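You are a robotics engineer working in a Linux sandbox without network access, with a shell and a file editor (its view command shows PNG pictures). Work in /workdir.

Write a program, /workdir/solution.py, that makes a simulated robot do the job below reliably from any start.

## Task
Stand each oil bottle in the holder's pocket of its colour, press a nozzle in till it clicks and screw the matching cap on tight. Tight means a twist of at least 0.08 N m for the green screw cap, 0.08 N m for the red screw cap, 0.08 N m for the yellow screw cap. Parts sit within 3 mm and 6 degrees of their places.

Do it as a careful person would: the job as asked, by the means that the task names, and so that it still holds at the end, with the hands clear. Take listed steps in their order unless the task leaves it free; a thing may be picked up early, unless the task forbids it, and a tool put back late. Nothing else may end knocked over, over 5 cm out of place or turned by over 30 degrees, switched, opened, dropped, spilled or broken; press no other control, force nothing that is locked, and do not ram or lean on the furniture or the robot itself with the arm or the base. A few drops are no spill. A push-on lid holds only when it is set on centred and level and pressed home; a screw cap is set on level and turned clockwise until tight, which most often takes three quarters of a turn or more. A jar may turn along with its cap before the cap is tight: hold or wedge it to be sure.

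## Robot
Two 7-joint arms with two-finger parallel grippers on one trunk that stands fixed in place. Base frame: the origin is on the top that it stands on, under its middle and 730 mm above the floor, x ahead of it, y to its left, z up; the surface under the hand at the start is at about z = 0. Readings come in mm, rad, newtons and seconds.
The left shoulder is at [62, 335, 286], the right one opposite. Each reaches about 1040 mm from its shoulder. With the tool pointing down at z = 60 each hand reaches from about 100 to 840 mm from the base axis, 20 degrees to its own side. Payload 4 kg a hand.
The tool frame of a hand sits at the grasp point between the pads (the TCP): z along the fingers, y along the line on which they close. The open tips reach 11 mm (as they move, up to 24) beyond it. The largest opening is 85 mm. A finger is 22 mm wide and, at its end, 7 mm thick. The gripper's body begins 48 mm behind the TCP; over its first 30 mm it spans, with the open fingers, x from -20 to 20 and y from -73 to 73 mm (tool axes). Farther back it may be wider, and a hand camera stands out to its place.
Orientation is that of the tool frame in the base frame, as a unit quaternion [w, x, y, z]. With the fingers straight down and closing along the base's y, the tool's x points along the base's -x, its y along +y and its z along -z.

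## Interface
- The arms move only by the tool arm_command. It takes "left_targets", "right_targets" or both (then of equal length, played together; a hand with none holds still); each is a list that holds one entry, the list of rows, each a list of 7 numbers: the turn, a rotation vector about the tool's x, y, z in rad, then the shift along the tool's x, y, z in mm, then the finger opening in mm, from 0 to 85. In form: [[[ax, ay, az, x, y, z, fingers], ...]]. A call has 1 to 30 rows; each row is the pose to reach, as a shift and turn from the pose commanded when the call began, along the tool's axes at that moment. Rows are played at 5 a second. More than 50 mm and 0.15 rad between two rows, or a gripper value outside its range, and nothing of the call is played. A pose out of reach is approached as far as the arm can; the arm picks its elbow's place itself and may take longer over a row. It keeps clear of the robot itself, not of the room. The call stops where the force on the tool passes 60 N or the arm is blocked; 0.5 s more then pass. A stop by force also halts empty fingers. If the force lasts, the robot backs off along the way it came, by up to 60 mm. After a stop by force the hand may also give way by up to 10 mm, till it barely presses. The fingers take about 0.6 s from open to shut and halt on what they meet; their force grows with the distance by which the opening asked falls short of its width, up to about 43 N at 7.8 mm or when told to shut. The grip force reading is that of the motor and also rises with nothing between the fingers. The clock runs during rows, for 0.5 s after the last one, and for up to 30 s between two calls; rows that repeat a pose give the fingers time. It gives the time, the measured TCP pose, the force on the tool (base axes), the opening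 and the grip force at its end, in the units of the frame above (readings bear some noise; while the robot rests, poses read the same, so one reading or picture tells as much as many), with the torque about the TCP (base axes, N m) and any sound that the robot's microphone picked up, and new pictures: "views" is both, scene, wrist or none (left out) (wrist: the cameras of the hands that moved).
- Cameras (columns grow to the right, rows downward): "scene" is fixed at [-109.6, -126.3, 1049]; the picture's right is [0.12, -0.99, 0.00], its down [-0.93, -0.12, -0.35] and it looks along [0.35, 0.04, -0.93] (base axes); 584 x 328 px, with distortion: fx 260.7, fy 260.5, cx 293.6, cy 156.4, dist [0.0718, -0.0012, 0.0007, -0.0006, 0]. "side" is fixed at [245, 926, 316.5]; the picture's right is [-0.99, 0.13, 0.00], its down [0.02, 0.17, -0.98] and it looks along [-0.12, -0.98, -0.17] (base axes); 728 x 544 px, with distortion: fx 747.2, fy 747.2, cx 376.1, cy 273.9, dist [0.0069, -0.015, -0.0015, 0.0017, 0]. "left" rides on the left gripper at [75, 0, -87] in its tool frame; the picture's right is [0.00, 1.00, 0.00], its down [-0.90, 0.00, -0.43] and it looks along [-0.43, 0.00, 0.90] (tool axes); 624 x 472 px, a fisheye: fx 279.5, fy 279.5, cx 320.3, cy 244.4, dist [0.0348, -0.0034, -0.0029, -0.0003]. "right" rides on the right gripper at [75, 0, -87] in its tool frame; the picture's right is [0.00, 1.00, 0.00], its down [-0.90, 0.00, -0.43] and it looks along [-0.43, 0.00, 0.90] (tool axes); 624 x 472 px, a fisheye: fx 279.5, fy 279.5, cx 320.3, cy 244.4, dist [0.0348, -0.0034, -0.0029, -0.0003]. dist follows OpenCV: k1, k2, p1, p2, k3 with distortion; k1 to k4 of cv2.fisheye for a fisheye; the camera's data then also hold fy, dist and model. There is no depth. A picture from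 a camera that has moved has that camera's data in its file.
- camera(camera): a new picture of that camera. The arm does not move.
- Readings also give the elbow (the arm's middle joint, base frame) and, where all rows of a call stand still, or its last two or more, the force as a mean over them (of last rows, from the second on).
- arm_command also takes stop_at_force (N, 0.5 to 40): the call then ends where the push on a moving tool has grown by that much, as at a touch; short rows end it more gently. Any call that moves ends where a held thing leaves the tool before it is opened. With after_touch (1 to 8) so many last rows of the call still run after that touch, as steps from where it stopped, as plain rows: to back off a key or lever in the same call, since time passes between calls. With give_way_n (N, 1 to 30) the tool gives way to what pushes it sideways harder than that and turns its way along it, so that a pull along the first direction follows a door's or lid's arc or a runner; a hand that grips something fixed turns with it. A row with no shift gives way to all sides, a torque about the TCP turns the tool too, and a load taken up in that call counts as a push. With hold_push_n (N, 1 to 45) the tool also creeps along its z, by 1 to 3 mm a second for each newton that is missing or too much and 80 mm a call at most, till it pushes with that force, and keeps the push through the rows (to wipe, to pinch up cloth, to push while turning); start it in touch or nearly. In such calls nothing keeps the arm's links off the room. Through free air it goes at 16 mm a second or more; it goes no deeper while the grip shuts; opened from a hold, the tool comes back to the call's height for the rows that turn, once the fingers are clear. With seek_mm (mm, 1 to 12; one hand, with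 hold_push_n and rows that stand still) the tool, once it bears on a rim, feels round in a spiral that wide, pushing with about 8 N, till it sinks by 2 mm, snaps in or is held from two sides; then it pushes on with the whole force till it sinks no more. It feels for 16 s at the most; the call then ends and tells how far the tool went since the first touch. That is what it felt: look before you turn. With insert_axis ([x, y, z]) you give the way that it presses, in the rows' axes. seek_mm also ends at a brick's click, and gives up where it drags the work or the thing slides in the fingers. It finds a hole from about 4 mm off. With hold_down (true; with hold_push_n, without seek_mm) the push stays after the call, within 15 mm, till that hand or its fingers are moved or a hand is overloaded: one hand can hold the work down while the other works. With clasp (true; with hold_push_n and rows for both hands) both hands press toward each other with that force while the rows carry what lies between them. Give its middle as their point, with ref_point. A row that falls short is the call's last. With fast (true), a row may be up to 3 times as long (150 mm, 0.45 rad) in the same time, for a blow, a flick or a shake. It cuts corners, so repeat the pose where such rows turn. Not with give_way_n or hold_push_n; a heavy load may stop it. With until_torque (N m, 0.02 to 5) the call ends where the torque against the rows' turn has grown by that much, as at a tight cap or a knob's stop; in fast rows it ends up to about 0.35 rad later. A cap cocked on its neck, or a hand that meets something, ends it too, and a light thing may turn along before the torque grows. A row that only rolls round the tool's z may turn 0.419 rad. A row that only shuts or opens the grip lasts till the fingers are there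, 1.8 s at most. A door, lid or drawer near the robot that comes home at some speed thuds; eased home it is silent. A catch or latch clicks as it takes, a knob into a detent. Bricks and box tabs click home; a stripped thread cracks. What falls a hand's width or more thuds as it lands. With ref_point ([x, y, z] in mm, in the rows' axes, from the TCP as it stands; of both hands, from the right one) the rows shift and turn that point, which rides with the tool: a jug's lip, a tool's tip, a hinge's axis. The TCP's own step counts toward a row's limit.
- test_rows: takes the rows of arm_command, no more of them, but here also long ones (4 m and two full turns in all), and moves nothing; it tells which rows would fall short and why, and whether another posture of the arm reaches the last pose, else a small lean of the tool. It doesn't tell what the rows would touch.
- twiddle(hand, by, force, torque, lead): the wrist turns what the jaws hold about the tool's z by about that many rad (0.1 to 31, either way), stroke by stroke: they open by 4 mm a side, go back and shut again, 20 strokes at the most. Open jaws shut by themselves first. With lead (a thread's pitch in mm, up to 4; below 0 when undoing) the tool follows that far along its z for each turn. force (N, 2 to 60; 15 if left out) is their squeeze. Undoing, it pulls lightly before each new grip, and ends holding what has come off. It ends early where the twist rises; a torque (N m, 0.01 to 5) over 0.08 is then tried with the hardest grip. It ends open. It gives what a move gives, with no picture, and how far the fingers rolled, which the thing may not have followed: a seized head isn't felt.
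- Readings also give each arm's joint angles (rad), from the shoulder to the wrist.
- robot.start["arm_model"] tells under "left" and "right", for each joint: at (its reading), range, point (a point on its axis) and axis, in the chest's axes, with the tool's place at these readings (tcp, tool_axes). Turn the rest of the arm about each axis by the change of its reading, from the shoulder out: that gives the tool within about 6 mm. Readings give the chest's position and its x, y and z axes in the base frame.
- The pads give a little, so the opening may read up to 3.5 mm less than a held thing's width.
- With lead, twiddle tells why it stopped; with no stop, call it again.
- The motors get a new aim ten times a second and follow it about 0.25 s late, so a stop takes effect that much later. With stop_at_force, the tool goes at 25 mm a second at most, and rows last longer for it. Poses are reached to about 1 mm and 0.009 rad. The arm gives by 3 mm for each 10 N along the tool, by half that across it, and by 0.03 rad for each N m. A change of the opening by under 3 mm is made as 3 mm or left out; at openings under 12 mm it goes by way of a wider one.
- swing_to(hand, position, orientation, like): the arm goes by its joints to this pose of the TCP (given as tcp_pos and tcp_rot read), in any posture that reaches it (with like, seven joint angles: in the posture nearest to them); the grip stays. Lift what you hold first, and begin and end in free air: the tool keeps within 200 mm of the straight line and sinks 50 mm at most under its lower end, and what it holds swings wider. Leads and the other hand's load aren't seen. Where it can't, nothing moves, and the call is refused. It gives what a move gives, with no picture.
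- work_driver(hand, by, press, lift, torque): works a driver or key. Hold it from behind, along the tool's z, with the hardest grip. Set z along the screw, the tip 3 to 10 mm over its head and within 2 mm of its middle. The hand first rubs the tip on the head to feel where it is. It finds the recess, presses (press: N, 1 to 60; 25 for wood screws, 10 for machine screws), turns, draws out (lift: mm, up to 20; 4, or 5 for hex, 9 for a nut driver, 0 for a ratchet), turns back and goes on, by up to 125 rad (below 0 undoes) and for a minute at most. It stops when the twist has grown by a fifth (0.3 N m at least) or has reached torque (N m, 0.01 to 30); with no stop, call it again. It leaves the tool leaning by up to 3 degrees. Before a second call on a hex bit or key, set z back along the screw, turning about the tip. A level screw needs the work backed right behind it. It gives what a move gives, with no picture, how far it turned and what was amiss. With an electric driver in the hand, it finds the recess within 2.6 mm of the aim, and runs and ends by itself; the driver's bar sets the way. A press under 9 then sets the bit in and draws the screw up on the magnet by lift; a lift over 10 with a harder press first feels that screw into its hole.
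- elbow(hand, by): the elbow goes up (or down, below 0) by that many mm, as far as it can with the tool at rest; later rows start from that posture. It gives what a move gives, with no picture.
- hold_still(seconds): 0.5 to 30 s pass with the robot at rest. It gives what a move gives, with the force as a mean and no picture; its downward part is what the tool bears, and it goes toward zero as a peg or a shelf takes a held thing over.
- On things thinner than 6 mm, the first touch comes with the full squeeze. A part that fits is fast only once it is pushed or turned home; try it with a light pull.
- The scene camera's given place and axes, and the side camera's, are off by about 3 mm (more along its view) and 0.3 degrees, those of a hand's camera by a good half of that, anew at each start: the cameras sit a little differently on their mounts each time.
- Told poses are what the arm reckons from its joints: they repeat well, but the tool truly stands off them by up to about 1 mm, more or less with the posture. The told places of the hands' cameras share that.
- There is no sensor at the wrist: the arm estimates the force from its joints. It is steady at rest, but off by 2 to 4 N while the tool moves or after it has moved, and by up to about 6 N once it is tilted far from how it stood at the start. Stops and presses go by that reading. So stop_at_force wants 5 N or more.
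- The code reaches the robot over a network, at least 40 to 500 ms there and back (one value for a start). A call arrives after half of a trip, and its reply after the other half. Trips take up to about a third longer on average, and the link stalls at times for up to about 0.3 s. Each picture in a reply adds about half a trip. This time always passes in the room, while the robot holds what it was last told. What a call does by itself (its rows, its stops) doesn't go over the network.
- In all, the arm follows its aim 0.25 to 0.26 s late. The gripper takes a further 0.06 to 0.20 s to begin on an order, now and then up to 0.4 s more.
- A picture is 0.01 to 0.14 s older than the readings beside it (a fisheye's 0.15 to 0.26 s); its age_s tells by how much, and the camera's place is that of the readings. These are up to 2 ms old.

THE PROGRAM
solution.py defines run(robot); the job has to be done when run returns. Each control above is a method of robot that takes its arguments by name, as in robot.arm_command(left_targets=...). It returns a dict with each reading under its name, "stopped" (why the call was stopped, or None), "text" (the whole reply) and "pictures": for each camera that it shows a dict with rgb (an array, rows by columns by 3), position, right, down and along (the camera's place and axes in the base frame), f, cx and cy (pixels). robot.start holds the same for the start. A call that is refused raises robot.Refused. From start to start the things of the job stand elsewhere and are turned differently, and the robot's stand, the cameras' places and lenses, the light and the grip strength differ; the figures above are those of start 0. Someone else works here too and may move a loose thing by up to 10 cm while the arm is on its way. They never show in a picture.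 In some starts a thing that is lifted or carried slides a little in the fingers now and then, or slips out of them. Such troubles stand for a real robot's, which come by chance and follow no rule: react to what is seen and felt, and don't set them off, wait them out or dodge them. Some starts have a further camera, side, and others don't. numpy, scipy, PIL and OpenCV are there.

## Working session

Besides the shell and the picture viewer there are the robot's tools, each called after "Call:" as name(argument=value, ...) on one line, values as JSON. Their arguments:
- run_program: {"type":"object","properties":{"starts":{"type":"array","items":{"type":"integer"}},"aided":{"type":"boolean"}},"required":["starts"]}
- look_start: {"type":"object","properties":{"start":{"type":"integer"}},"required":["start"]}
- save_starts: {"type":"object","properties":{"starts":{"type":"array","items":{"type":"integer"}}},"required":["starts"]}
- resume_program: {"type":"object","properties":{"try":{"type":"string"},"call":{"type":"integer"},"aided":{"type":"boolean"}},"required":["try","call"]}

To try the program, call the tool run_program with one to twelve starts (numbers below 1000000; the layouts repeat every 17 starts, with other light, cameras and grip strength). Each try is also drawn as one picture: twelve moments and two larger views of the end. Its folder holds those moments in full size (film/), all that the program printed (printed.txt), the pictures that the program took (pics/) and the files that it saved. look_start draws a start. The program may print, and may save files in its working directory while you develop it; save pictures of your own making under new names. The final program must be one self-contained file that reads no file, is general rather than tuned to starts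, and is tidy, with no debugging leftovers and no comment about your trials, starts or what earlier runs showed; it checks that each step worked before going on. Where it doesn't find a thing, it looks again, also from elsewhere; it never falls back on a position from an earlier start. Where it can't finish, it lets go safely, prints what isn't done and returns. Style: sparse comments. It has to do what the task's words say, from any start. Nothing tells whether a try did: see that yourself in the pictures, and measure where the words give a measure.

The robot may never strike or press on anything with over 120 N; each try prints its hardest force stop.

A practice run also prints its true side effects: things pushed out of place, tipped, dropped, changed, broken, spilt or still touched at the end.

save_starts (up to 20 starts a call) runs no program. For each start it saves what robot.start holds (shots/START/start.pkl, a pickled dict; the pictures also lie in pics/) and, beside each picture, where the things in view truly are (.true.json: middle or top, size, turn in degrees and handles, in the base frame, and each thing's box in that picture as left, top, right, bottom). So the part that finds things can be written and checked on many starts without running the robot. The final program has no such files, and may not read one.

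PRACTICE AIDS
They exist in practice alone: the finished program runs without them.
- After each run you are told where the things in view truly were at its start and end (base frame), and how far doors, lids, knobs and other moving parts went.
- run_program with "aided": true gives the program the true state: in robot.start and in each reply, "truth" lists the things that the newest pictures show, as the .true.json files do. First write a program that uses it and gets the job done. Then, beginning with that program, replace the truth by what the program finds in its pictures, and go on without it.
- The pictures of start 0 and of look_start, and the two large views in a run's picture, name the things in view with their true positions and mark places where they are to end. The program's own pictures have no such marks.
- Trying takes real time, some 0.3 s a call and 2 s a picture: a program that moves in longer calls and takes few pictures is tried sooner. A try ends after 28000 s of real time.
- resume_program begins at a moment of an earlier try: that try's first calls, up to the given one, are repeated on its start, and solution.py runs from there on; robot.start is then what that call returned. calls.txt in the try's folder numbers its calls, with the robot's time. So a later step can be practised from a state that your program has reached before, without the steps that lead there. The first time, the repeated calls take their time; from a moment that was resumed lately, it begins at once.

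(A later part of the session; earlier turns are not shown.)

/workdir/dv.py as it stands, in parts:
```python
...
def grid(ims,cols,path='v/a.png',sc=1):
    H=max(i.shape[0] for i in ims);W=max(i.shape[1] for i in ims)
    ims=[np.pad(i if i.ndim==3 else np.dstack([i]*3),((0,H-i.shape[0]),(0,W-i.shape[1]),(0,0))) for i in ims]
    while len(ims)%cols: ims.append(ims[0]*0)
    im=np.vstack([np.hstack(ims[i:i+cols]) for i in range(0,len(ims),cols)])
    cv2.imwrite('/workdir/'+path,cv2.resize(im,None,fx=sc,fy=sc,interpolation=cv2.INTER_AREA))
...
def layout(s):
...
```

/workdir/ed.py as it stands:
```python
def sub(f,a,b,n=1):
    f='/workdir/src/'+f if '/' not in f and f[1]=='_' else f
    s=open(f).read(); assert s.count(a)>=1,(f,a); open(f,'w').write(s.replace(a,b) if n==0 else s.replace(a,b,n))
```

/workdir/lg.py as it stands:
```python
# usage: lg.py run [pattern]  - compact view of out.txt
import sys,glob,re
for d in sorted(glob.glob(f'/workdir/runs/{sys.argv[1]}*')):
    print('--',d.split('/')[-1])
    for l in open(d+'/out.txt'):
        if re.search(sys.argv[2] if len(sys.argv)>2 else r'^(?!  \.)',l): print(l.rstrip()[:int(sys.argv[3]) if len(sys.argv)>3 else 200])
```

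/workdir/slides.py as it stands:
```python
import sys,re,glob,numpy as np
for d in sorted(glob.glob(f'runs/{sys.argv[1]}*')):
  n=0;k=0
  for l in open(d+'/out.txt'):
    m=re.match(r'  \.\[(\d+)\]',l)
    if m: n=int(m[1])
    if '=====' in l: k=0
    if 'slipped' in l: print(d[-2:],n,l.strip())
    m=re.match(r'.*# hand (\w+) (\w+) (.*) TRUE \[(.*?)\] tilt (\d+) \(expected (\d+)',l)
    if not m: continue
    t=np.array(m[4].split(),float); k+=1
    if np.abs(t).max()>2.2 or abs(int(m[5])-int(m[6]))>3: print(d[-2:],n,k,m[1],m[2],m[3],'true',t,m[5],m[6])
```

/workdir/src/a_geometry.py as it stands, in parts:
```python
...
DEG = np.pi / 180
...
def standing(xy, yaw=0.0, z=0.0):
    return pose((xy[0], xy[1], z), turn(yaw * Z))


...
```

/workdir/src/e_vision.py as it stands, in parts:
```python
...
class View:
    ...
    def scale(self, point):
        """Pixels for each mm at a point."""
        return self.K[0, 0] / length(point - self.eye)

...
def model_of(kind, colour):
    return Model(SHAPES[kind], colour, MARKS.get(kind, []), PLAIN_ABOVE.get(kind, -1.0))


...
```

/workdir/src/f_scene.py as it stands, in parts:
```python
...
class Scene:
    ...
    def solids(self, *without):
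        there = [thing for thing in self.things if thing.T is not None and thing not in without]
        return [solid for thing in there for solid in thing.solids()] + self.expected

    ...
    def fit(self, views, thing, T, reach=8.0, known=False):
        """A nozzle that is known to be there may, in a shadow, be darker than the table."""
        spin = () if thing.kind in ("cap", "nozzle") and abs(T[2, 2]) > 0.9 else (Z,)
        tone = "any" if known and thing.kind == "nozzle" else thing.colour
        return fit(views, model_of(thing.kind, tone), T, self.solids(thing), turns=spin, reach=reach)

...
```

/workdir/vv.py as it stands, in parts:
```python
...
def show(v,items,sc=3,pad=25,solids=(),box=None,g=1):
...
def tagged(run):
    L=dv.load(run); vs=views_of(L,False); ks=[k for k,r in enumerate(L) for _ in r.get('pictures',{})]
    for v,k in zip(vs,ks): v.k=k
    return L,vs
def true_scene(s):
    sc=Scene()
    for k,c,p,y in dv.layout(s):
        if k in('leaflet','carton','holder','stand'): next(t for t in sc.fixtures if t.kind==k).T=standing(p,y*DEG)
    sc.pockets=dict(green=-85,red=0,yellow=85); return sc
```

```bash
cd /workdir && (python3 t_plan.py 0 2 4 6 8 10 12 14 16 > o1.txt 2>&1 &  python3 t_plan.py 1 3 5 7 9 11 13 15 > o2.txt 2>&1; wait); cat o1.txt o2.txt
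```

```text
0 10s bR10/10 bR10/10 bR10/10 nR30/60 nR30/60 *nL20/20 nL51/40 cL33/60l cL18/80l *cL18/18 cR33/60r
2 16s *nL0/0 bR10/10 bR10/10 bL0/0 nL10/80 nR16/80 *nL10/10 nL30/60 cL18/80l cR42/50r *cL10/10 cL50/40r
4 9s *nL15/15 bR20/20 bR20/20 bL0/0 nL20/70 nR16/80 nL20/70 cL20/70l cR40/50r *cL20/20 cL50/40l
6 8s bR20/20 bL10/10 bL0/0 nL20/70 nL20/70 *nL0/0 nL20/70 cR20/70l cR33/60r cR30/60r
8 38s bR0/0 bL40/40 bR10/10 nR60/30 *nR10/10 nR20/70 *nR16/16 nR20/70 cR10/80r cR30/60r cR40/50r
10 8s bR0/0 bR0/0 bR10/10 nL20/70 *nL0/0 nL20/70 *nL20/20 nL10/80 cR20/70r cL30/60l cL30/60r
12 14s *nR16/16 bR0/0 bR0/0 bR0/0 nR20/70 nR20/70 nR20/70 cR40/50r cR25/70r *cR10/10 cR33/60r
14 9s *cL30/30 bL10/10 bR0/0 bL10/10 nL20/70 nL20/70 nR16/80 cR40/50r cR33/60r cL40/50l
16 10s *cL18/18 bR0/0 bR0/0 bR10/10 nL20/70 nL20/70 nR20/70 cL40/50l cL40/50l cL20/70l
1 6s bL10/10 bL0/0 bL0/0 nL20/70 nR50/40 nR20/70 cR40/50r cR33/60r cR30/60r
3 10s bR0/0 bR0/0 bR10/10 nL20/70 nL20/70 *nL10/10 nL20/70 cR30/60r cL40/50l cL10/80r
5 8s bR10/10 bL30/30 bR0/0 nR10/80 nL20/70 *nL51/51 nL30/60 cL30/60l cL30/60l cL20/70l
7 9s bR20/20 bR0/0 bR20/20 nR20/70 nR16/80 nR20/70 cR30/60r cL40/50l cL20/70l
9 15s bL20/20 bL10/10 bL10/10 nL20/70 nR16/80 *nL0/0 nL20/70 cR50/40r cL20/70r *cL0/0 cL42/50l
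11 11s *nR15/15 bR30/30 bR10/10 bR20/20 nR10/80 nR16/80 nR10/80 cR20/70l cR30/60r *cR10/10 cR30/60r
13 10s bL30/30 bL40/40 bL0/0 nL20/70 nR16/80 *nR10/10 nR20/70 cR40/50r cR25/70l cL25/70l
15 11s *cL15/15 bR10/10 bR0/0 bR10/10 nR50/40 nL20/70 *nL10/10 nL10/80 cL10/80l cL20/70l cL18/80r
```

Call:
run_program(starts=[46,47,48,49,50,51,52,53,54,55,56,57], aided=true)

```text
start 46: the program ran to its end; ended at 898 s after 404 calls; force stops 0; side effects: none; picture: runs/017_start46/film.png
truly, at the start (base frame, mm): amla oil bottle middle [160.0, 98.0, 59.0], turned 91.0 degrees; hibiscus oil bottle middle [220.0, 308.0, 59.0], turned 5.0 degrees; sesame oil bottle middle [277.0, 311.0, 59.0], turned 82.0 degrees; white nozzle middle [329.0, 51.0, 9.0], turned -98.0 degrees; green screw cap middle [167.0, -154.0, 14.0], turned -159.0 degrees; white nozzle middle [272.0, 86.0, 9.0], turned -178.0 degrees; red screw cap middle [280.0, -19.0, 14.0], turned -37.0 degrees; white nozzle middle [414.0, -51.0, 9.0], turned -54.0 degrees; yellow screw cap middle [45.0, -129.0, 14.0], turned 77.0 degrees; leaflet middle [505.0, 228.0, 133.0], turned -89.0 degrees; nozzle stand middle [255.0, -135.0, 7.0], turned -90.0 degrees
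truly, at the end (base frame, mm): amla oil bottle middle [210.0, 215.0, 67.0], turned 89.0 degrees; hibiscus oil bottle middle [210.0, 130.0, 67.0], turned 89.0 degrees; sesame oil bottle middle [210.0, 45.0, 67.0], turned 89.0 degrees; white nozzle middle [210.0, 130.0, 132.0], turned -151.0 degrees; green screw cap middle [210.0, 215.0, 130.0], turned -60.0 degrees; red screw cap middle [210.0, 130.0, 130.0], turned -42.0 degrees; white nozzle middle [210.0, 45.0, 132.0], turned 57.0 degrees; yellow screw cap middle [210.0, 45.0, 130.0], turned -134.0 degrees; spare carton middle [300.0, -450.0, 100.0], turned -83.0 degrees
the right hand missed the white nozzle; trying again | All three bottles are in place, plugged and capped. | real 1271

start 47: the program ran to its end; ended at 889 s after 414 calls; force stops 0; side effects: none; picture: runs/017_start47/film.png
truly, at the start (base frame, mm): amla oil bottle middle [160.0, 368.0, 59.0], turned 5.0 degrees; hibiscus oil bottle middle [74.0, 440.0, 59.0], turned -72.0 degrees; sesame oil bottle middle [354.0, 362.0, 59.0], turned -98.0 degrees; white nozzle middle [343.0, 105.0, 9.0], turned 104.0 degrees; green screw cap middle [197.0, -29.0, 14.0], turned -174.0 degrees; white nozzle middle [332.0, 196.0, 9.0], turned -113.0 degrees; red screw cap middle [184.0, 160.0, 14.0], turned -81.0 degrees; white nozzle middle [92.0, 74.0, 9.0], turned 32.0 degrees; yellow screw cap middle [58.0, -101.0, 14.0], turned -105.0 degrees; leaflet middle [548.0, 268.0, 133.0], turned -87.0 degrees; nozzle stand middle [305.0, -85.0, 7.0], turned -90.0 degrees
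truly, at the end (base frame, mm): amla oil bottle middle [260.0, 265.0, 67.0], turned -92.0 degrees; hibiscus oil bottle middle [260.0, 180.0, 67.0], turned -91.0 degrees; sesame oil bottle middle [260.0, 95.0, 67.0], turned -91.0 degrees; white nozzle middle [260.0, 265.0, 132.0], turned -144.0 degrees; green screw cap middle [260.0, 265.0, 130.0], turned -154.0 degrees; white nozzle middle [260.0, 95.0, 132.0], turned -69.0 degrees; red screw cap middle [260.0, 180.0, 130.0], turned -170.0 degrees; white nozzle middle [260.0, 180.0, 132.0], turned 164.0 degrees; yellow screw cap middle [260.0, 95.0, 130.0], turned -149.0 degrees; spare carton middle [350.0, -400.0, 100.0], turned -83.0 degrees
the yellow cap is not as it was; trying again | the yellow cap is not as it was; trying again | All three bottles are in place, plugged and capped. | real 1224

start 48: the program ran to its end; ended at 1035 s after 444 calls; force stops 0; side effects: none; picture: runs/017_start48/film.png
truly, at the start (base frame, mm): amla oil bottle middle [286.0, 18.0, 59.0], turned -89.0 degrees; hibiscus oil bottle middle [196.0, 225.0, 59.0], turned 140.0 degrees; sesame oil bottle middle [311.0, 410.0, 59.0], turned 50.0 degrees; white nozzle middle [147.0, -124.0, 9.0], turned 38.0 degrees; green screw cap middle [15.0, -235.0, 14.0], turned -107.0 degrees; white nozzle middle [80.0, -28.0, 9.0], turned 81.0 degrees; red screw cap middle [351.0, -126.0, 14.0], turned 159.0 degrees; white nozzle middle [290.0, -130.0, 9.0], turned -58.0 degrees; yellow screw cap middle [109.0, 25.0, 14.0], turned 127.0 degrees; leaflet middle [443.0, 129.0, 133.0], turned -84.0 degrees; nozzle stand middle [255.0, -235.0, 7.0], turned -90.0 degrees
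truly, at the end (base frame, mm): amla oil bottle middle [210.0, 115.0, 67.0], turned -91.0 degrees; hibiscus oil bottle middle [210.0, 30.0, 67.0], turned 89.0 degrees; sesame oil bottle middle [210.0, -55.0, 67.0], turned 89.0 degrees; white nozzle middle [210.0, 30.0, 132.0], turned -12.0 degrees; green screw cap middle [210.0, 115.0, 130.0], turned -122.0 degrees; red screw cap middle [210.0, 30.0, 130.0], turned 146.0 degrees; white nozzle middle [210.0, 115.0, 132.0], turned 58.0 degrees; yellow screw cap middle [210.0, -55.0, 130.0], turned -142.0 degrees; spare carton middle [300.0, -550.0, 100.0], turned -83.0 degrees
the yellow bottle is not as it was; trying again | the yellow bottle is not as it was; trying again | the yellow bottle is not as it was; trying again | the yellow bottle is not as it was; trying again | the yellow bottle is not as it was; trying again | All three bottles are in place, plugged and capped. | real 1446

start 49: the program ran to its end; ended at 873 s after 389 calls; force stops 0; side effects: none; picture: runs/017_start49/film.png
truly, at the start (base frame, mm): amla oil bottle middle [157.0, 228.0, 59.0], turned 140.0 degrees; hibiscus oil bottle middle [257.0, 315.0, 59.0], turned -47.0 degrees; sesame oil bottle middle [104.0, 49.0, 59.0], turned -113.0 degrees; white nozzle middle [140.0, -24.0, 9.0], turned 170.0 degrees; green screw cap middle [316.0, -96.0, 14.0], turned 66.0 degrees; white nozzle middle [61.0, -172.0, 9.0], turned 81.0 degrees; red screw cap middle [184.0, -199.0, 14.0], turned 106.0 degrees; white nozzle middle [127.0, -140.0, 9.0], turned 118.0 degrees; yellow screw cap middle [245.0, -216.0, 14.0], turned -5.0 degrees; nozzle stand middle [305.0, -285.0, 7.0], turned -90.0 degrees; leaflet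 middle [497.0, 2.0, 133.0], turned -93.0 degrees; spare carton middle [350.0, -600.0, 100.0], turned -83.0 degrees
truly, at the end (base frame, mm): amla oil bottle middle [260.0, 65.0, 67.0], turned 89.0 degrees; hibiscus oil bottle middle [260.0, -20.0, 67.0], turned -90.0 degrees; sesame oil bottle middle [260.0, -106.0, 67.0], turned -91.0 degrees; white nozzle middle [260.0, 65.0, 132.0], turned -55.0 degrees; green screw cap middle [260.0, 65.0, 130.0], turned 96.0 degrees; white nozzle middle [260.0, -106.0, 132.0], turned -21.0 degrees; red screw cap middle [260.0, -20.0, 130.0], turned -153.0 degrees; white nozzle middle [260.0, -20.0, 132.0], turned -150.0 degrees; yellow screw cap middle [260.0, -106.0, 130.0], turned 27.0 degrees; spare carton middle [350.0, -600.0, 100.0], turned -83.0 degrees
the left hand missed the white nozzle; trying again | All three bottles are in place, plugged and capped. | real 1161

start 50: the program ran to its end; ended at 878 s after 364 calls; force stops 0; side effects: none; picture: runs/017_start50/film.png
truly, at the start (base frame, mm): amla oil bottle middle [240.0, 328.0, 59.0], turned 47.0 degrees; hibiscus oil bottle middle [357.0, 221.0, 59.0], turned -63.0 degrees; sesame oil bottle middle [90.0, 187.0, 59.0], turned -118.0 degrees; white nozzle middle [177.0, -86.0, 9.0], turned -2.0 degrees; green screw cap middle [192.0, -32.0, 14.0], turned -93.0 degrees; white nozzle middle [372.0, -119.0, 9.0], turned 8.0 degrees; red screw cap middle [138.0, -180.0, 14.0], turned 106.0 degrees; white nozzle middle [178.0, 101.0, 9.0], turned -100.0 degrees; yellow screw cap middle [116.0, 98.0, 14.0], turned -100.0 degrees; leaflet middle [542.0, 27.0, 133.0], turned -82.0 degrees; nozzle stand middle [305.0, -185.0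, 7.0], turned -90.0 degrees
truly, at the end (base frame, mm): amla oil bottle middle [260.0, 164.0, 67.0], turned 91.0 degrees; hibiscus oil bottle middle [260.0, 79.0, 67.0], turned -92.0 degrees; sesame oil bottle middle [260.0, -5.0, 67.0], turned -91.0 degrees; white nozzle middle [260.0, -5.0, 132.0], turned -47.0 degrees; green screw cap middle [260.0, 164.0, 130.0], turned -13.0 degrees; white nozzle middle [260.0, 79.0, 132.0], turned -155.0 degrees; red screw cap middle [260.0, 79.0, 130.0], turned -136.0 degrees; white nozzle middle [260.0, 164.0, 132.0], turned -168.0 degrees; yellow screw cap middle [260.0, -5.0, 130.0], turned -50.0 degrees; spare carton middle [350.0, -500.0, 100.0], turned -83.0 degrees
the left hand missed the white nozzle; trying again | All three bottles are in place, plugged and capped. | real 1244

start 51: the program ran to its end; ended at 999 s after 393 calls; force stops 0; side effects: none; picture: runs/017_start51/film.png
truly, at the start (base frame, mm): amla oil bottle middle [332.0, 322.0, 59.0], turned 144.0 degrees; hibiscus oil bottle middle [184.0, 268.0, 59.0], turned -3.0 degrees; sesame oil bottle middle [296.0, 65.0, 59.0], turned 18.0 degrees; white nozzle middle [63.0, -244.0, 9.0], turned 95.0 degrees; green screw cap middle [52.0, -82.0, 14.0], turned -163.0 degrees; white nozzle middle [85.0, 61.0, 9.0], turned 142.0 degrees; red screw cap middle [377.0, -260.0, 14.0], turned 72.0 degrees; white nozzle middle [182.0, -147.0, 9.0], turned 169.0 degrees; yellow screw cap middle [87.0, -176.0, 14.0], turned -114.0 degrees; leaflet middle [453.0, -2.0, 133.0], turned -95.0 degrees; nozzle stand middle [255.0, -235.0, 7.0], turned -90.0 degrees
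truly, at the end (base frame, mm): amla oil bottle middle [210.0, 116.0, 67.0], turned 89.0 degrees; hibiscus oil bottle middle [210.0, 30.0, 67.0], turned -91.0 degrees; sesame oil bottle middle [210.0, -55.0, 67.0], turned 89.0 degrees; white nozzle middle [210.0, -55.0, 133.0], turned -8.0 degrees; green screw cap middle [210.0, 116.0, 130.0], turned -135.0 degrees; white nozzle middle [210.0, 30.0, 132.0], turned -73.0 degrees; red screw cap middle [210.0, 30.0, 130.0], turned -14.0 degrees; white nozzle middle [209.0, 115.0, 133.0], turned 42.0 degrees; yellow screw cap middle [210.0, -55.0, 130.0], turned -152.0 degrees; spare carton middle [300.0, -550.0, 100.0], turned -83.0 degrees
All three bottles are in place, plugged and capped. | real 1394

start 52: the program ran to its end; ended at 981 s after 374 calls; force stops 0; side effects: none; picture: runs/017_start52/film.png
truly, at the start (base frame, mm): amla oil bottle middle [109.0, -188.0, 59.0], turned -89.0 degrees; hibiscus oil bottle middle [312.0, -128.0, 59.0], turned -114.0 degrees; sesame oil bottle middle [119.0, -119.0, 59.0], turned -161.0 degrees; white nozzle middle [740.0, -52.0, 9.0], turned 97.0 degrees; green screw cap middle [675.0, -319.0, 14.0], turned 137.0 degrees; white nozzle middle [512.0, -146.0, 9.0], turned -138.0 degrees; red screw cap middle [434.0, -138.0, 14.0], turned -150.0 degrees; white nozzle middle [477.0, -207.0, 9.0], turned 11.0 degrees; yellow screw cap middle [470.0, 61.0, 14.0], turned 172.0 degrees; leaflet middle [461.0, 245.0, 133.0], turned -2.0 degrees; nozzle stand middle [685.0, 5.0, 7.0], turned 0.0 degrees
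truly, at the end (base frame, mm): amla oil bottle middle [335.0, -40.0, 67.0], turned 177.0 degrees; hibiscus oil bottle middle [419.0, -40.0, 67.0], turned 179.0 degrees; sesame oil bottle middle [505.0, -40.0, 67.0], turned 179.0 degrees; white nozzle middle [505.0, -40.0, 132.0], turned -53.0 degrees; green screw cap middle [335.0, -40.0, 130.0], turned 147.0 degrees; white nozzle middle [419.0, -39.0, 132.0], turned 146.0 degrees; red screw cap middle [419.0, -40.0, 130.0], turned -77.0 degrees; white nozzle middle [335.0, -41.0, 132.0], turned 29.0 degrees; yellow screw cap middle [505.0, -40.0, 130.0], turned -77.0 degrees
All three bottles are in place, plugged and capped. | real 1426

start 53: the program ran to its end; ended at 1059 s after 444 calls; force stops 0; side effects: none; picture: runs/017_start53/film.png
truly, at the start (base frame, mm): amla oil bottle middle [193.0, 300.0, 59.0], turned 83.0 degrees; hibiscus oil bottle middle [300.0, 94.0, 59.0], turned 139.0 degrees; sesame oil bottle middle [103.0, -120.0, 59.0], turned -42.0 degrees; white nozzle middle [290.0, -269.0, 9.0], turned -47.0 degrees; green screw cap middle [381.0, -304.0, 14.0], turned 62.0 degrees; white nozzle middle [349.0, -80.0, 9.0], turned 149.0 degrees; red screw cap middle [201.0, -290.0, 14.0], turned -178.0 degrees; white nozzle middle [139.0, -187.0, 9.0], turned 52.0 degrees; yellow screw cap middle [197.0, -122.0, 14.0], turned -142.0 degrees; leaflet middle [548.0, -81.0, 133.0], turned -95.0 degrees; nozzle stand middle [305.0, -385.0, 7.0], turned -90.0 degrees; spare carton middle [350.0, -700.0, 100.0], turned -83.0 degrees
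truly, at the end (base frame, mm): amla oil bottle middle [260.0, -34.0, 67.0], turned 89.0 degrees; hibiscus oil bottle middle [260.0, -119.0, 67.0], turned 90.0 degrees; sesame oil bottle middle [260.0, -206.0, 67.0], turned -92.0 degrees; white nozzle middle [260.0, -34.0, 132.0], turned 21.0 degrees; green screw cap middle [260.0, -34.0, 130.0], turned 41.0 degrees; white nozzle middle [260.0, -119.0, 132.0], turned -17.0 degrees; red screw cap middle [260.0, -119.0, 130.0], turned 75.0 degrees; white nozzle middle [260.0, -205.0, 132.0], turned 5.0 degrees; yellow screw cap middle [260.0, -206.0, 130.0], turned 151.0 degrees; spare carton middle [350.0, -700.0, 100.0], turned -83.0 degrees; nozzle stand middle [305.0, -385.0, 7.0], turned -90.0 degrees
All three bottles are in place, plugged and capped. | real 1473

start 54: the program ran to its end; ended at 909 s after 413 calls; force stops 0; side effects: none; picture: runs/017_start54/film.png
truly, at the start (base frame, mm): amla oil bottle middle [231.0, 206.0, 59.0], turned 132.0 degrees; hibiscus oil bottle middle [317.0, 247.0, 59.0], turned 99.0 degrees; sesame oil bottle middle [171.0, 84.0, 59.0], turned -20.0 degrees; white nozzle middle [370.0, -275.0, 9.0], turned -118.0 degrees; green screw cap middle [353.0, -179.0, 14.0], turned -34.0 degrees; white nozzle middle [336.0, -1.0, 9.0], turned -109.0 degrees; red screw cap middle [198.0, -102.0, 14.0], turned -158.0 degrees; white nozzle middle [154.0, -248.0, 9.0], turned 148.0 degrees; yellow screw cap middle [74.0, -122.0, 14.0], turned -37.0 degrees; leaflet middle [549.0, -22.0, 133.0], turned -94.0 degrees; nozzle stand middle [305.0, -285.0, 7.0], turned -90.0 degrees; spare carton middle [350.0, -600.0, 100.0], turned -83.0 degrees
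truly, at the end (base frame, mm): amla oil bottle middle [260.0, 64.0, 67.0], turned 88.0 degrees; hibiscus oil bottle middle [260.0, -19.0, 67.0], turned 90.0 degrees; sesame oil bottle middle [260.0, -105.0, 67.0], turned -92.0 degrees; white nozzle middle [260.0, 64.0, 132.0], turned 31.0 degrees; green screw cap middle [260.0, 64.0, 130.0], turned 44.0 degrees; white nozzle middle [260.0, -19.0, 132.0], turned -140.0 degrees; red screw cap middle [260.0, -19.0, 130.0], turned -163.0 degrees; white nozzle middle [260.0, -104.0, 132.0], turned -129.0 degrees; yellow screw cap middle [260.0, -105.0, 130.0], turned -171.0 degrees; spare carton middle [350.0, -600.0, 100.0], turned -83.0 degrees
the left hand missed the white nozzle; trying again | All three bottles are in place, plugged and capped. | real 1244

start 55: the program ran to its end; ended at 926 s after 393 calls; force stops 0; side effects: none; picture: runs/017_start55/film.png
truly, at the start (base frame, mm): amla oil bottle middle [86.0, 207.0, 59.0], turned 91.0 degrees; hibiscus oil bottle middle [298.0, 399.0, 59.0], turned -107.0 degrees; sesame oil bottle middle [389.0, 446.0, 59.0], turned -88.0 degrees; white nozzle middle [317.0, 63.0, 9.0], turned -44.0 degrees; green screw cap middle [387.0, -29.0, 14.0], turned 47.0 degrees; white nozzle middle [156.0, 151.0, 9.0], turned -164.0 degrees; red screw cap middle [142.0, -265.0, 14.0], turned 17.0 degrees; white nozzle middle [113.0, -189.0, 9.0], turned -114.0 degrees; yellow screw cap middle [99.0, -37.0, 14.0], turned 136.0 degrees; leaflet middle [548.0, 52.0, 133.0], turned -97.0 degrees; nozzle stand middle [305.0, -185.0, 7.0], turned -90.0 degrees
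truly, at the end (base frame, mm): amla oil bottle middle [260.0, 165.0, 67.0], turned 89.0 degrees; hibiscus oil bottle middle [260.0, 80.0, 67.0], turned -91.0 degrees; sesame oil bottle middle [260.0, -5.0, 67.0], turned -91.0 degrees; green screw cap middle [260.0, 165.0, 130.0], turned 28.0 degrees; red screw cap middle [260.0, 80.0, 130.0], turned 0.0 degrees; white nozzle middle [260.0, -5.0, 132.0], turned 180.0 degrees; yellow screw cap middle [260.0, -5.0, 130.0], turned -174.0 degrees; spare carton middle [350.0, -500.0, 100.0], turned -83.0 degrees
swing_to was refused: it found no way there; nothing moved; trying again | no clear way for the left arm; trying again | All three bottles are in place, plugged and capped. | real 1227

start 56: the program ran to its end; ended at 911 s after 416 calls; force stops 0; side effects: none; picture: runs/017_start56/film.png
truly, at the start (base frame, mm): amla oil bottle middle [22.0, 217.0, 59.0], turned -54.0 degrees; hibiscus oil bottle middle [209.0, 498.0, 59.0], turned -43.0 degrees; sesame oil bottle middle [87.0, 133.0, 59.0], turned 130.0 degrees; white nozzle middle [167.0, 131.0, 9.0], turned -158.0 degrees; green screw cap middle [167.0, -147.0, 14.0], turned -178.0 degrees; white nozzle middle [156.0, -319.0, 9.0], turned 23.0 degrees; red screw cap middle [244.0, -186.0, 14.0], turned -37.0 degrees; white nozzle middle [171.0, -68.0, 9.0], turned 125.0 degrees; yellow screw cap middle [347.0, 198.0, 14.0], turned 14.0 degrees; leaflet middle [496.0, 71.0, 133.0], turned -88.0 degrees; nozzle stand middle [305.0, -185.0, 7.0], turned -90.0 degrees
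truly, at the end (base frame, mm): amla oil bottle middle [260.0, 166.0, 67.0], turned -91.0 degrees; hibiscus oil bottle middle [260.0, 81.0, 67.0], turned -91.0 degrees; sesame oil bottle middle [260.0, -5.0, 67.0], turned 89.0 degrees; white nozzle middle [260.0, 81.0, 132.0], turned -165.0 degrees; green screw cap middle [260.0, 166.0, 130.0], turned -94.0 degrees; white nozzle middle [261.0, -4.0, 132.0], turned -165.0 degrees; red screw cap middle [260.0, 81.0, 130.0], turned -100.0 degrees; white nozzle middle [260.0, 166.0, 132.0], turned 43.0 degrees; yellow screw cap middle [260.0, -5.0, 130.0], turned 26.0 degrees; spare carton middle [350.0, -500.0, 100.0], turned -83.0 degrees
the left arm can't make that move; trying again | All three bottles are in place, plugged and capped. | real 1246

start 57: the program ran to its end; ended at 774 s after 337 calls; force stops 0; side effects: none; picture: runs/017_start57/film.png
truly, at the start (base frame, mm): amla oil bottle middle [174.0, 358.0, 59.0], turned -47.0 degrees; hibiscus oil bottle middle [352.0, 428.0, 59.0], turned -27.0 degrees; sesame oil bottle middle [346.0, 310.0, 59.0], turned 70.0 degrees; white nozzle middle [173.0, -73.0, 9.0], turned 151.0 degrees; green screw cap middle [137.0, 129.0, 14.0], turned -162.0 degrees; white nozzle middle [75.0, -101.0, 9.0], turned -57.0 degrees; red screw cap middle [377.0, 19.0, 14.0], turned 91.0 degrees; white nozzle middle [251.0, -72.0, 9.0], turned 121.0 degrees; yellow screw cap middle [406.0, 110.0, 14.0], turned -133.0 degrees; leaflet middle [555.0, 110.0, 133.0], turned -87.0 degrees; nozzle stand middle [305.0, -135.0, 7.0], turned -90.0 degrees
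truly, at the end (base frame, mm): amla oil bottle middle [260.0, 215.0, 67.0], turned -90.0 degrees; hibiscus oil bottle middle [260.0, 130.0, 67.0], turned -92.0 degrees; sesame oil bottle middle [261.0, 45.0, 67.0], turned 89.0 degrees; white nozzle middle [260.0, 215.0, 132.0], turned 67.0 degrees; green screw cap middle [260.0, 215.0, 130.0], turned -168.0 degrees; white nozzle middle [261.0, 45.0, 132.0], turned 24.0 degrees; red screw cap middle [260.0, 130.0, 130.0], turned 11.0 degrees; white nozzle middle [260.0, 130.0, 132.0], turned -124.0 degrees; yellow screw cap middle [261.0, 45.0, 130.0], turned -150.0 degrees; spare carton middle [350.0, -450.0, 100.0], turned -83.0 degrees
All three bottles are in place, plugged and capped. | real 1047
```

```bash
cd /workdir; python3 slides.py 017; python3 jumps.py 017; for s in 46 49 50 54; do python3 lg.py 017_start$s '' 170 | grep -B10 -A3 -E "missed.*trying" | grep -v swing_to | cut -c1-150; done
```

```text
48 284 1 white nozzle fit [ 26.8  -0.  -49.7] -1.4 0.43 0.47 true [ -69.7   77.7 -156.4] 0 90
48 287 2 white nozzle - true [ -70.4   76.8 -101.6] 0 90
48 288 3 white nozzle - true [ 6.7 73.2 46.8] 0 0
49 41 1 green cap fit [ 5.8  0.  -2.7] -42.4 0.36 0.64 true [ 6.9 -0.5  1.9] 90 90
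49 44 2 green cap - true [ 6.9 -0.6  1.7] 90 90
49 45 3 green cap - true [ 7.  -0.8  1.3] 90 90
49 45 4 green cap fit [5.9 0.  0.3] -101.5 0.38 0.81 true [ 6.8 -0.2  1.9] 90 90
49 136 2 white nozzle - true [ 1.4  0.3 -2.4] 90 90
51 209 1 white nozzle fit [-0.  -0.   1.3] 11.1 0.72 1.0 true [ 2.6  0.2 -3.6] 90 90
51 212 2 white nozzle - true [ 2.4  0.1 -3.3] 90 90
51 213 3 white nozzle - true [ 2.6 -0.7 -4. ] 1 0
51 213 4 white nozzle fit [ 3.   0.  -2.2] -30.8 0.69 1.0 true [ 2.7 -0.7 -4.1] 1 0
52 103 1 white nozzle fit [ 24.   -0.  -39.1] 63.9 0.67 1.0 true [ 2.3  0.1 -0.7] 90 90
52 106 2 white nozzle - true [ 2.5 -0.4 -1.2] 90 90
52 107 4 white nozzle fit [  7.7   0.  -11.2] 22.8 0.66 1.0 true [ 2.4 -0.7 -0.4] 1 0
55 141 3 white nozzle - true [-0.2 -0.3 -0.1] 4 0
55 141 4 white nozzle fit [ 0.6  0.  -0.5] 2.7 0.77 0.92 true [-0.3 -0.4 -0. ] 4 0
56 56 2 green bottle - true [-2.3  0.3 -0.3] 0 0
56 209 1 white nozzle fit [-6.9 -0.  10.3] -12.5 0.64 0.81 true [ 3.  -0.1 -3.6] 90 90
56 212 2 white nozzle - true [ 3.5 -1.1 -4. ] 90 90
56 213 3 white nozzle - true [ 3.1 -1.5 -3.8] 90 90
56 213 4 white nozzle fit [-0.3  0.   1. ] 1.6 0.68 0.79 true [ 3.1 -1.5 -3.9] 90 90
56 366 1 yellow cap fit [-0.2  0.  -0.2] -1.2 0.88 1.0 true [ 1.9 -0.  -2.4] 90 90
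56 370 3 yellow cap - true [ 0.9 -0.2 -2.3] 0 0
56 370 4 yellow cap fit [ 0.7  0.  -2. ] -2.1 0.74 1.0 true [ 1.  -0.4 -2.4] 0 0
017_start46 
017_start47 
017_start48 
017_start49 [201] t354 arm_command white nozzle [61, -172, 9]->[-27, -188, 9]
017_start50 [139] t289 arm_command white nozzle [177, -86, 9]->[147, 14, 9]
017_start51 
017_start52 
017_start53 
017_start54 
017_start55 
017_start56 
017_start57 
  .[111] t203.6 arm_command right  p[394.9, -24.6, 79.2] tilt20 F[-0.5, -0.9, 0.8] w36.3/0.0
  # close white nozzle 0.94 1.0 [ 0.  -0.1  0. ] [-0.  -0.6  0. ]
  .[114] t206.2 arm_command right  p[394.6, -24.8, 79.6] tilt20 F[-0.2, -0.7, 0.5] w36.3/0.0
  .[115] t209.2 arm_command right {'stop_at_force': 8} p[405.9, -40.1, 27.3] tilt20 F[-0.4, -1.4, 1.7] w36.3/0.0
  .[116] t210.6 arm_command right  p[405.8, -39.7, 27.8] tilt20 F[0.0, -1.4, 1.6] w15.2/0.0
  .[117] t211.8 arm_command right  p[405.8, -39.7, 27.7] tilt20 F[-0.1, -1.4, 1.7] w11.2/0.1
  # width 11.2 18.0
  .[118] t213.4 arm_command right  p[405.7, -39.7, 27.7] tilt20 F[-0.1, -1.5, 1.8] w36.3/0.0
  .[119] t215.0 arm_command right  p[395.2, -24.4, 79.6] tilt20 F[-0.2, -0.2, -0.6] w36.3/0.0
the right hand missed the white nozzle; trying again
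  .[120] t216.9 arm_command right  p[395.0, -24.4, 205.5] tilt20 F[-1.6, -0.7, -1.1] w36.3/0.1
  # found white nozzle [350.1 -20.2   9. ] [-0.94  0.35  0.  ] 0.91 1.0
  # ===== white nozzle right to green bottle tilts 20 70
  .[197] t348.9 arm_command left  p[16.4, -163.3, 74.9] tilt30 F[-0.9, -2.2, 1.8] w36.0/0.1
  # close white nozzle 0.96 1.0 [0.1 0.1 0. ] [1.7 1.5 0. ]
  .[200] t351.5 arm_command left  p[17.2, -162.7, 75.7] tilt30 F[-0.5, -1.9, 1.1] w36.0/0.1
  .[201] t354.2 arm_command left {'stop_at_force': 8} p[44.0, -167.5, 27.6] tilt30 F[-0.1, -1.7, -0.1] w36.0/0.0
  .[202] t355.6 arm_command left  p[44.3, -167.2, 27.2] tilt30 F[0.0, -1.2, 0.4] w14.9/0.0
  .[203] t356.9 arm_command left  p[44.3, -167.2, 27.2] tilt30 F[0.0, -1.3, 0.4] w10.9/0.2
  # width 10.9 18.0
  .[204] t358.5 arm_command left  p[44.3, -167.2, 27.1] tilt30 F[0.0, -1.3, 0.4] w36.0/0.0
  .[205] t359.9 arm_command left  p[17.0, -163.3, 75.4] tilt30 F[1.0, -1.3, 0.1] w36.0/0.1
the left hand missed the white nozzle; trying again
  .[206] t361.8 arm_command left  p[17.0, -163.2, 205.6] tilt30 F[0.0, -1.6, 0.3] w36.0/0.1
  # found white nozzle [ -25.8 -185.5    9. ] [-0.25 -0.97  0.  ] 0.87 1.0
  # ===== white nozzle left to yellow bottle tilts 16 80
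  .[135] t282.9 arm_command left  p[175.0, -118.8, 79.3] tilt20 F[-0.4, 0.6, -0.1] w35.6/0.1
  # close white nozzle 0.93 1.0 [-0.   0.2  0. ] [0.3 0.7 0. ]
  .[138] t286.4 arm_command left  p[175.1, -118.8, 79.4] tilt20 F[-0.1, 0.7, -0.3] w35.6/0.0
  .[139] t289.4 arm_command left {'stop_at_force': 8} p[175.9, -99.2, 27.2] tilt20 F[-0.2, 0.4, 0.4] w35.6/0.1
  .[140] t291.2 arm_command left  p[175.9, -99.6, 27.6] tilt20 F[-0.1, 0.4, 0.5] w14.8/0.1
  .[141] t292.7 arm_command left  p[175.9, -99.6, 27.5] tilt20 F[-0.2, 0.4, 0.5] w11.6/0.1
  # width 11.6 18.0
  .[142] t294.5 arm_command left  p[175.9, -99.6, 27.5] tilt20 F[-0.2, 0.4, 0.5] w35.6/0.0
  .[143] t296.1 arm_command left  p[174.7, -118.8, 80.1] tilt20 F[-1.2, 0.0, 0.2] w35.6/0.1
the left hand missed the white nozzle; trying again
  .[144] t298.3 arm_command left  p[175.8, -118.6, 205.3] tilt20 F[-1.5, 1.1, -0.5] w35.6/0.1
  # found white nozzle [147.4  14.3   9. ] [1.   0.05 0.  ] 0.91 1.0
  # ===== white nozzle left to red bottle tilts 20 70
  .[147] t297.7 arm_command left  p[178.8, -243.6, 82.8] tilt16 F[-0.8, 0.0, -0.2] w36.5/0.1
  # close white nozzle 0.97 1.0 [ 0.1 -0.1  0. ] [-0.6 -0.7  0. ]
  .[150] t300.6 arm_command left  p[179.2, -244.8, 83.5] tilt16 F[-1.3, 0.4, -0.4] w36.5/0.1
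  .[151] t303.6 arm_command left {'stop_at_force': 8} p[165.1, -249.9, 30.6] tilt16 F[-0.8, -1.1, -0.3] w36.5/0.0
  .[152] t305.3 arm_command left  p[164.8, -249.9, 30.4] tilt16 F[-0.9, -1.4, -0.3] w14.5/0.0
  .[153] t306.6 arm_command left  p[164.9, -249.9, 30.3] tilt16 F[-0.9, -1.3, -0.4] w11.6/0.1
  # width 11.6 18.0
  .[154] t308.1 arm_command left  p[164.9, -249.9, 30.3] tilt16 F[-1.0, -1.4, -0.4] w36.5/0.0
  .[155] t309.8 arm_command left  p[179.4, -244.9, 83.6] tilt16 F[-0.5, 0.4, -0.5] w36.5/0.1
the left hand missed the white nozzle; trying again
  .[156] t311.7 arm_command left  p[178.4, -244.8, 209.9] tilt16 F[0.0, -0.3, -1.2] w36.5/0.1
  # found white nozzle [ 149.8 -197.1    9. ] [-0.51 -0.86  0.  ] 0.92 1.0
  # ===== white nozzle left to red bottle tilts 20 70
```

```bash
cd /workdir && python3 lg.py 017_start48 '^(?!  \.)(?!.*# (hand|width|lower|close|push))' 150 | head -50; python3 lg.py 017_start47 '^(?!  \.)(?!.*# (hand|width|lower|close|push))' 150 | tail -22
```

```text
-- 017_start48
  # found white leaflet [439.1 125.8 132.5] [0. 0. 1.] 0.78 1.2
  # found wood carton [ 299.  -549.8  100. ] [0. 0. 1.] 0.88 1.3
  # found yellow cap [315.4 407.9  14.1] [-0.66 -0.75  0.  ] 0.63 1.0
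  # found white holder [209.8  30.4  20.5] [0. 0. 1.] 0.86 1.3
  # found wood stand [ 254.8 -235.3    7. ] [0. 0. 1.] 0.72 1.5
  # found green bottle [286.3  18.3  59. ] [0. 0. 1.] 0.76 1.1
  # found red bottle [196.7 225.1  59. ] [0. 0. 1.] 0.75 1.3
  # found yellow bottle [122.5   2.   22.4] [-0.56  0.83  0.  ] 0.53 1.1
  # found green cap [  15.2 -234.7   14.1] [0.34 0.94 0.  ] 0.85 1.0
  # found red cap [ 349.1 -126.7   14.1] [ 0.93 -0.37  0.  ] 0.9 1.1
  # found white nozzle [ 289.6 -130.6    9. ] [-0.53  0.85  0.  ] 0.94 1.1
  # found white nozzle [ 146.2 -124.5    9. ] [-0.62  0.79  0.  ] 0.92 1.1
  # found white nozzle [ 79.6 -27.8   9. ] [ 0.99 -0.15  0.  ] 0.86 1.1
  # labels [[0.0, 0.0, 0.0], [0.0, 0.0, 0.0], [0.0, 0.0, 0.0]]
  # labels [[0.0, 0.0, 0.7], [0.0, 0.9, 0.0], [0.9, 0.0, 0.0]]
  # doubt yellow bottle 0.16 1.0 4.7
  # lost yellow bottle
  # found yellow bottle [91.7 45.3 22.4] [ 0.65 -0.76  0.  ] 0.45 3.1
  # ===== green bottle right to white holder tilts 0 0
  # doubt yellow bottle 0.12 1.0 5.9
  # lost yellow bottle
the yellow bottle is not as it was; trying again
  # doubt red bottle 0.37 1.0 2.3
  # doubt yellow cap 0.23 1.0 1.9
  # lost yellow cap
  # found yellow bottle [310.4 410.5  59. ] [0. 0. 1.] 0.8 1.1
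  # found yellow cap [108.4  25.   14.1] [ 0.61 -0.8   0.  ] 0.73 1.8
  # ===== yellow cap left to None tilts 30 30
  # ===== red bottle right to white holder tilts 0 0
  # doubt yellow bottle 0.41 1.0 0.9
  # found yellow bottle [329.7 480.4  22.4] [0.23 0.97 0.  ] 0.7 1.0
the yellow bottle is not as it was; trying again
  # ===== yellow bottle left to white holder tilts 60 30
  # doubt yellow bottle 0.0 1.0 0.0
  # found yellow bottle [311.5 410.2  59. ] [0. 0. 1.] 0.66 1.0
the yellow bottle is not as it was; trying again
  # ===== green bottle left to white holder tilts 10 10
  # ===== red bottle right to white holder tilts 0 0
  # doubt yellow bottle 0.42 1.0 0.1
  # doubt yellow bottle 0.43 1.0 0.6
  # found yellow bottle [341.4 524.7  22.4] [0.23 0.97 0.  ] 0.74 1.0
the yellow bottle is not as it was; trying again
  # ===== yellow bottle left to white holder tilts 60 30
  # doubt yellow bottle 0.0 0.98 0.0
  # found yellow bottle [311.4 410.2  59. ] [0. 0. 1.] 0.73 1.0
the yellow bottle is not as it was; trying again
  # ===== red bottle right to white holder tilts 0 0
  # doubt yellow bottle 0.42 1.0 0.1
  # doubt yellow bottle 0.41 1.0 0.2
  # found red cap [184.3 160.9  14.1] [-0.15  0.99  0.  ] 0.9 1.2
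  # found white nozzle [342.7 105.1   9. ] [0.97 0.23 0.  ] 0.95 1.2
  # found white nozzle [332.1 196.9   9. ] [-0.71  0.7   0.  ] 0.93 1.2
  # found white nozzle [91.5 74.3  9. ] [-0.84 -0.54  0.  ] 0.82 1.2
  # found yellow cap [  57.  -100.9   14.1] [-0.27 -0.96  0.  ] 0.93 1.2
  # labels [[0.0, 0.0, 1.0], [0.0, 1.2, 0.0], [1.3, 0.0, 0.0]]
  # ===== green bottle left to white holder tilts 30 30
  # ===== red bottle left to white holder tilts 40 40
  # ===== yellow bottle left to white holder tilts 0 0
  # ===== white nozzle left to green bottle tilts 20 70
  # ===== white nozzle right to red bottle tilts 16 80
  # ===== white nozzle right to None tilts 10 10
  # ===== white nozzle right to yellow bottle tilts 20 70
  # ===== green cap right to green bottle tilts 40 50
  # ===== yellow cap right to yellow bottle tilts 25 70
the yellow cap is not as it was; trying again
  # ===== yellow cap left to yellow bottle tilts 33 60
the yellow cap is not as it was; trying again
  # ===== yellow cap left to yellow bottle tilts 25 70
  # ===== red cap left to None tilts 25 25
  # ===== red cap right to red bottle tilts 30 60
All three bottles are in place, plugged and capped.
```

```bash
cd /workdir && python3 lg.py 017_start51 '' 165 | sed -n '/\.\[200\]/,/\.\[228\]/p'; python3 lg.py 017_start56 '' 165 | sed -n '/\.\[201\]/,/\.\[218\]/p';  python3 lg.py 017_start49 '' 165 | sed -n '/\.\[32\]/,/\.\[50\]/p'
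```

```text
  .[200] t447.1 swing_to left  p[173.6, -128.3, 345.1] tilt21 F[-1.0, 3.4, 0.1] w29.9/0.0 dq 0.01
  .[201] t450.8 swing_to left  p[154.4, -162.8, 212.0] tilt51 F[0.0, 4.4, 1.1] w29.9/0.1 dq 0.01
  .[204] t456.6 arm_command left  p[103.4, -212.9, 62.2] tilt51 F[0.3, 3.0, 2.2] w24.9/0.1
  # close white nozzle 0.9 1.0 [ 4.2 -1.4  0. ] [ 4.7 -2.5  0. ]
  .[207] t460.3 arm_command left  p[108.1, -214.1, 62.7] tilt51 F[-0.6, 3.2, 1.4] w24.9/0.1
  .[208] t463.4 arm_command left {'stop_at_force': 8} p[149.8, -221.3, 28.3] tilt51 F[-0.9, 3.3, 2.6] w24.9/0.1
  .[209] t465.2 arm_command left  p[149.5, -221.3, 28.4] tilt51 F[-0.8, 3.2, 2.5] w18.0/17.5
  # width 18.0 18.0
  # hand white nozzle fit [-0.  -0.   1.3] 11.1 0.72 1.0 TRUE [ 2.6  0.2 -3.6] tilt 90 (expected 90)
  .[212] t469.5 arm_command left  p[101.9, -214.6, 63.4] tilt51 F[-0.4, 3.6, 1.8] w18.0/17.0
  # hand white nozzle - TRUE [ 2.4  0.1 -3.3] tilt 90 (expected 90)
  .[213] t473.8 arm_command left  p[226.6, -43.7, 170.1] tilt40 F[-0.4, -2.2, -0.1] w18.0/17.3
  # hand white nozzle - TRUE [ 2.6 -0.7 -4. ] tilt 1 (expected 0)
  # hand white nozzle fit [ 3.   0.  -2.2] -30.8 0.69 1.0 TRUE [ 2.7 -0.7 -4.1] tilt 1 (expected 0)
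  .[216] t478.4 arm_command left {'stop_at_force': 6} p[226.4, -44.4, 147.9] tilt40 F[0.2, -1.4, -0.2] w17.6/16.8 stopped in row 7 (left hand): the force on the tool
  # lower 0.5
  .[217] t480.2 arm_command left  p[226.5, -43.3, 148.3] tilt40 F[0.3, -2.5, -1.0] w17.6/47.6
  .[218] t481.7 arm_command left  p[227.0, -43.8, 147.7] tilt40 F[1.0, -2.2, 2.8] w17.6/48.1
  .[219] t483.2 arm_command left  p[227.2, -44.2, 147.6] tilt40 F[0.4, -0.1, 8.5] w17.6/47.9
  .[220] t484.8 arm_command left  p[226.6, -44.5, 146.6] tilt41 F[-0.3, -1.5, 11.1] w17.6/47.5
  .[221] t486.3 arm_command left  p[226.5, -44.5, 146.0] tilt41 F[0.2, 0.2, 14.8] w17.6/48.0
  .[222] t487.9 arm_command left  p[226.5, -44.3, 145.0] tilt41 F[0.3, 1.2, 18.8] w17.6/48.4
  .[223] t489.0 arm_command left  p[226.6, -43.8, 145.3] tilt40 F[0.6, -2.3, -0.3] w17.6/47.1
  # push 3.3 False
  .[224] t490.5 arm_command left  p[226.7, -44.1, 145.2] tilt40 F[0.3, -1.8, 3.9] w17.6/47.6
  .[225] t492.0 arm_command left  p[226.7, -44.1, 145.1] tilt41 F[0.2, -1.9, 8.3] w17.6/48.2
  .[226] t493.6 arm_command left  p[226.8, -44.0, 145.0] tilt41 F[0.2, -0.7, 12.9] w17.6/48.6
  .[227] t495.1 arm_command left  p[227.0, -44.2, 144.3] tilt41 F[-0.1, -0.4, 15.5] w17.6/48.4
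  .[228] t496.6 arm_command left  p[227.0, -44.1, 143.0] tilt41 F[0.0, 0.2, 20.0] w17.6/48.2
```

```bash
cd /workdir && cat > t_b.py <<'E'
exec(open('vv.py').read())
L,vs=tagged('017_start48')
o=[o for o in dv.layout(48) if o[0]=='bottle' and o[1]=='yellow'][0]
T=standing(o[2],o[3]*DEG); sc=true_scene(48); th=sc.bottles[2]; th.T=T
ims=[]
for v in vs[:40]:
    if v.name=='side' or v.k>110: continue
    f=sc.fit([v],th,T,3)
    if f.seen<0.4: continue
    im=show(v,[(model_of('bottle','yellow'),f.T)],sc=1.6/v.scale(o[2]),pad=int(25*v.scale(o[2])),solids=sc.solids(th))[:300,:300].copy()
    cv2.putText(im,f'{v.k} {v.name} {f.score:.2f}',(3,15),0,.5,(0,0,255)); ims.append(im)
dv.grid(ims[:15],5)
E
python3 t_b.py
```

```text
(no output)
```

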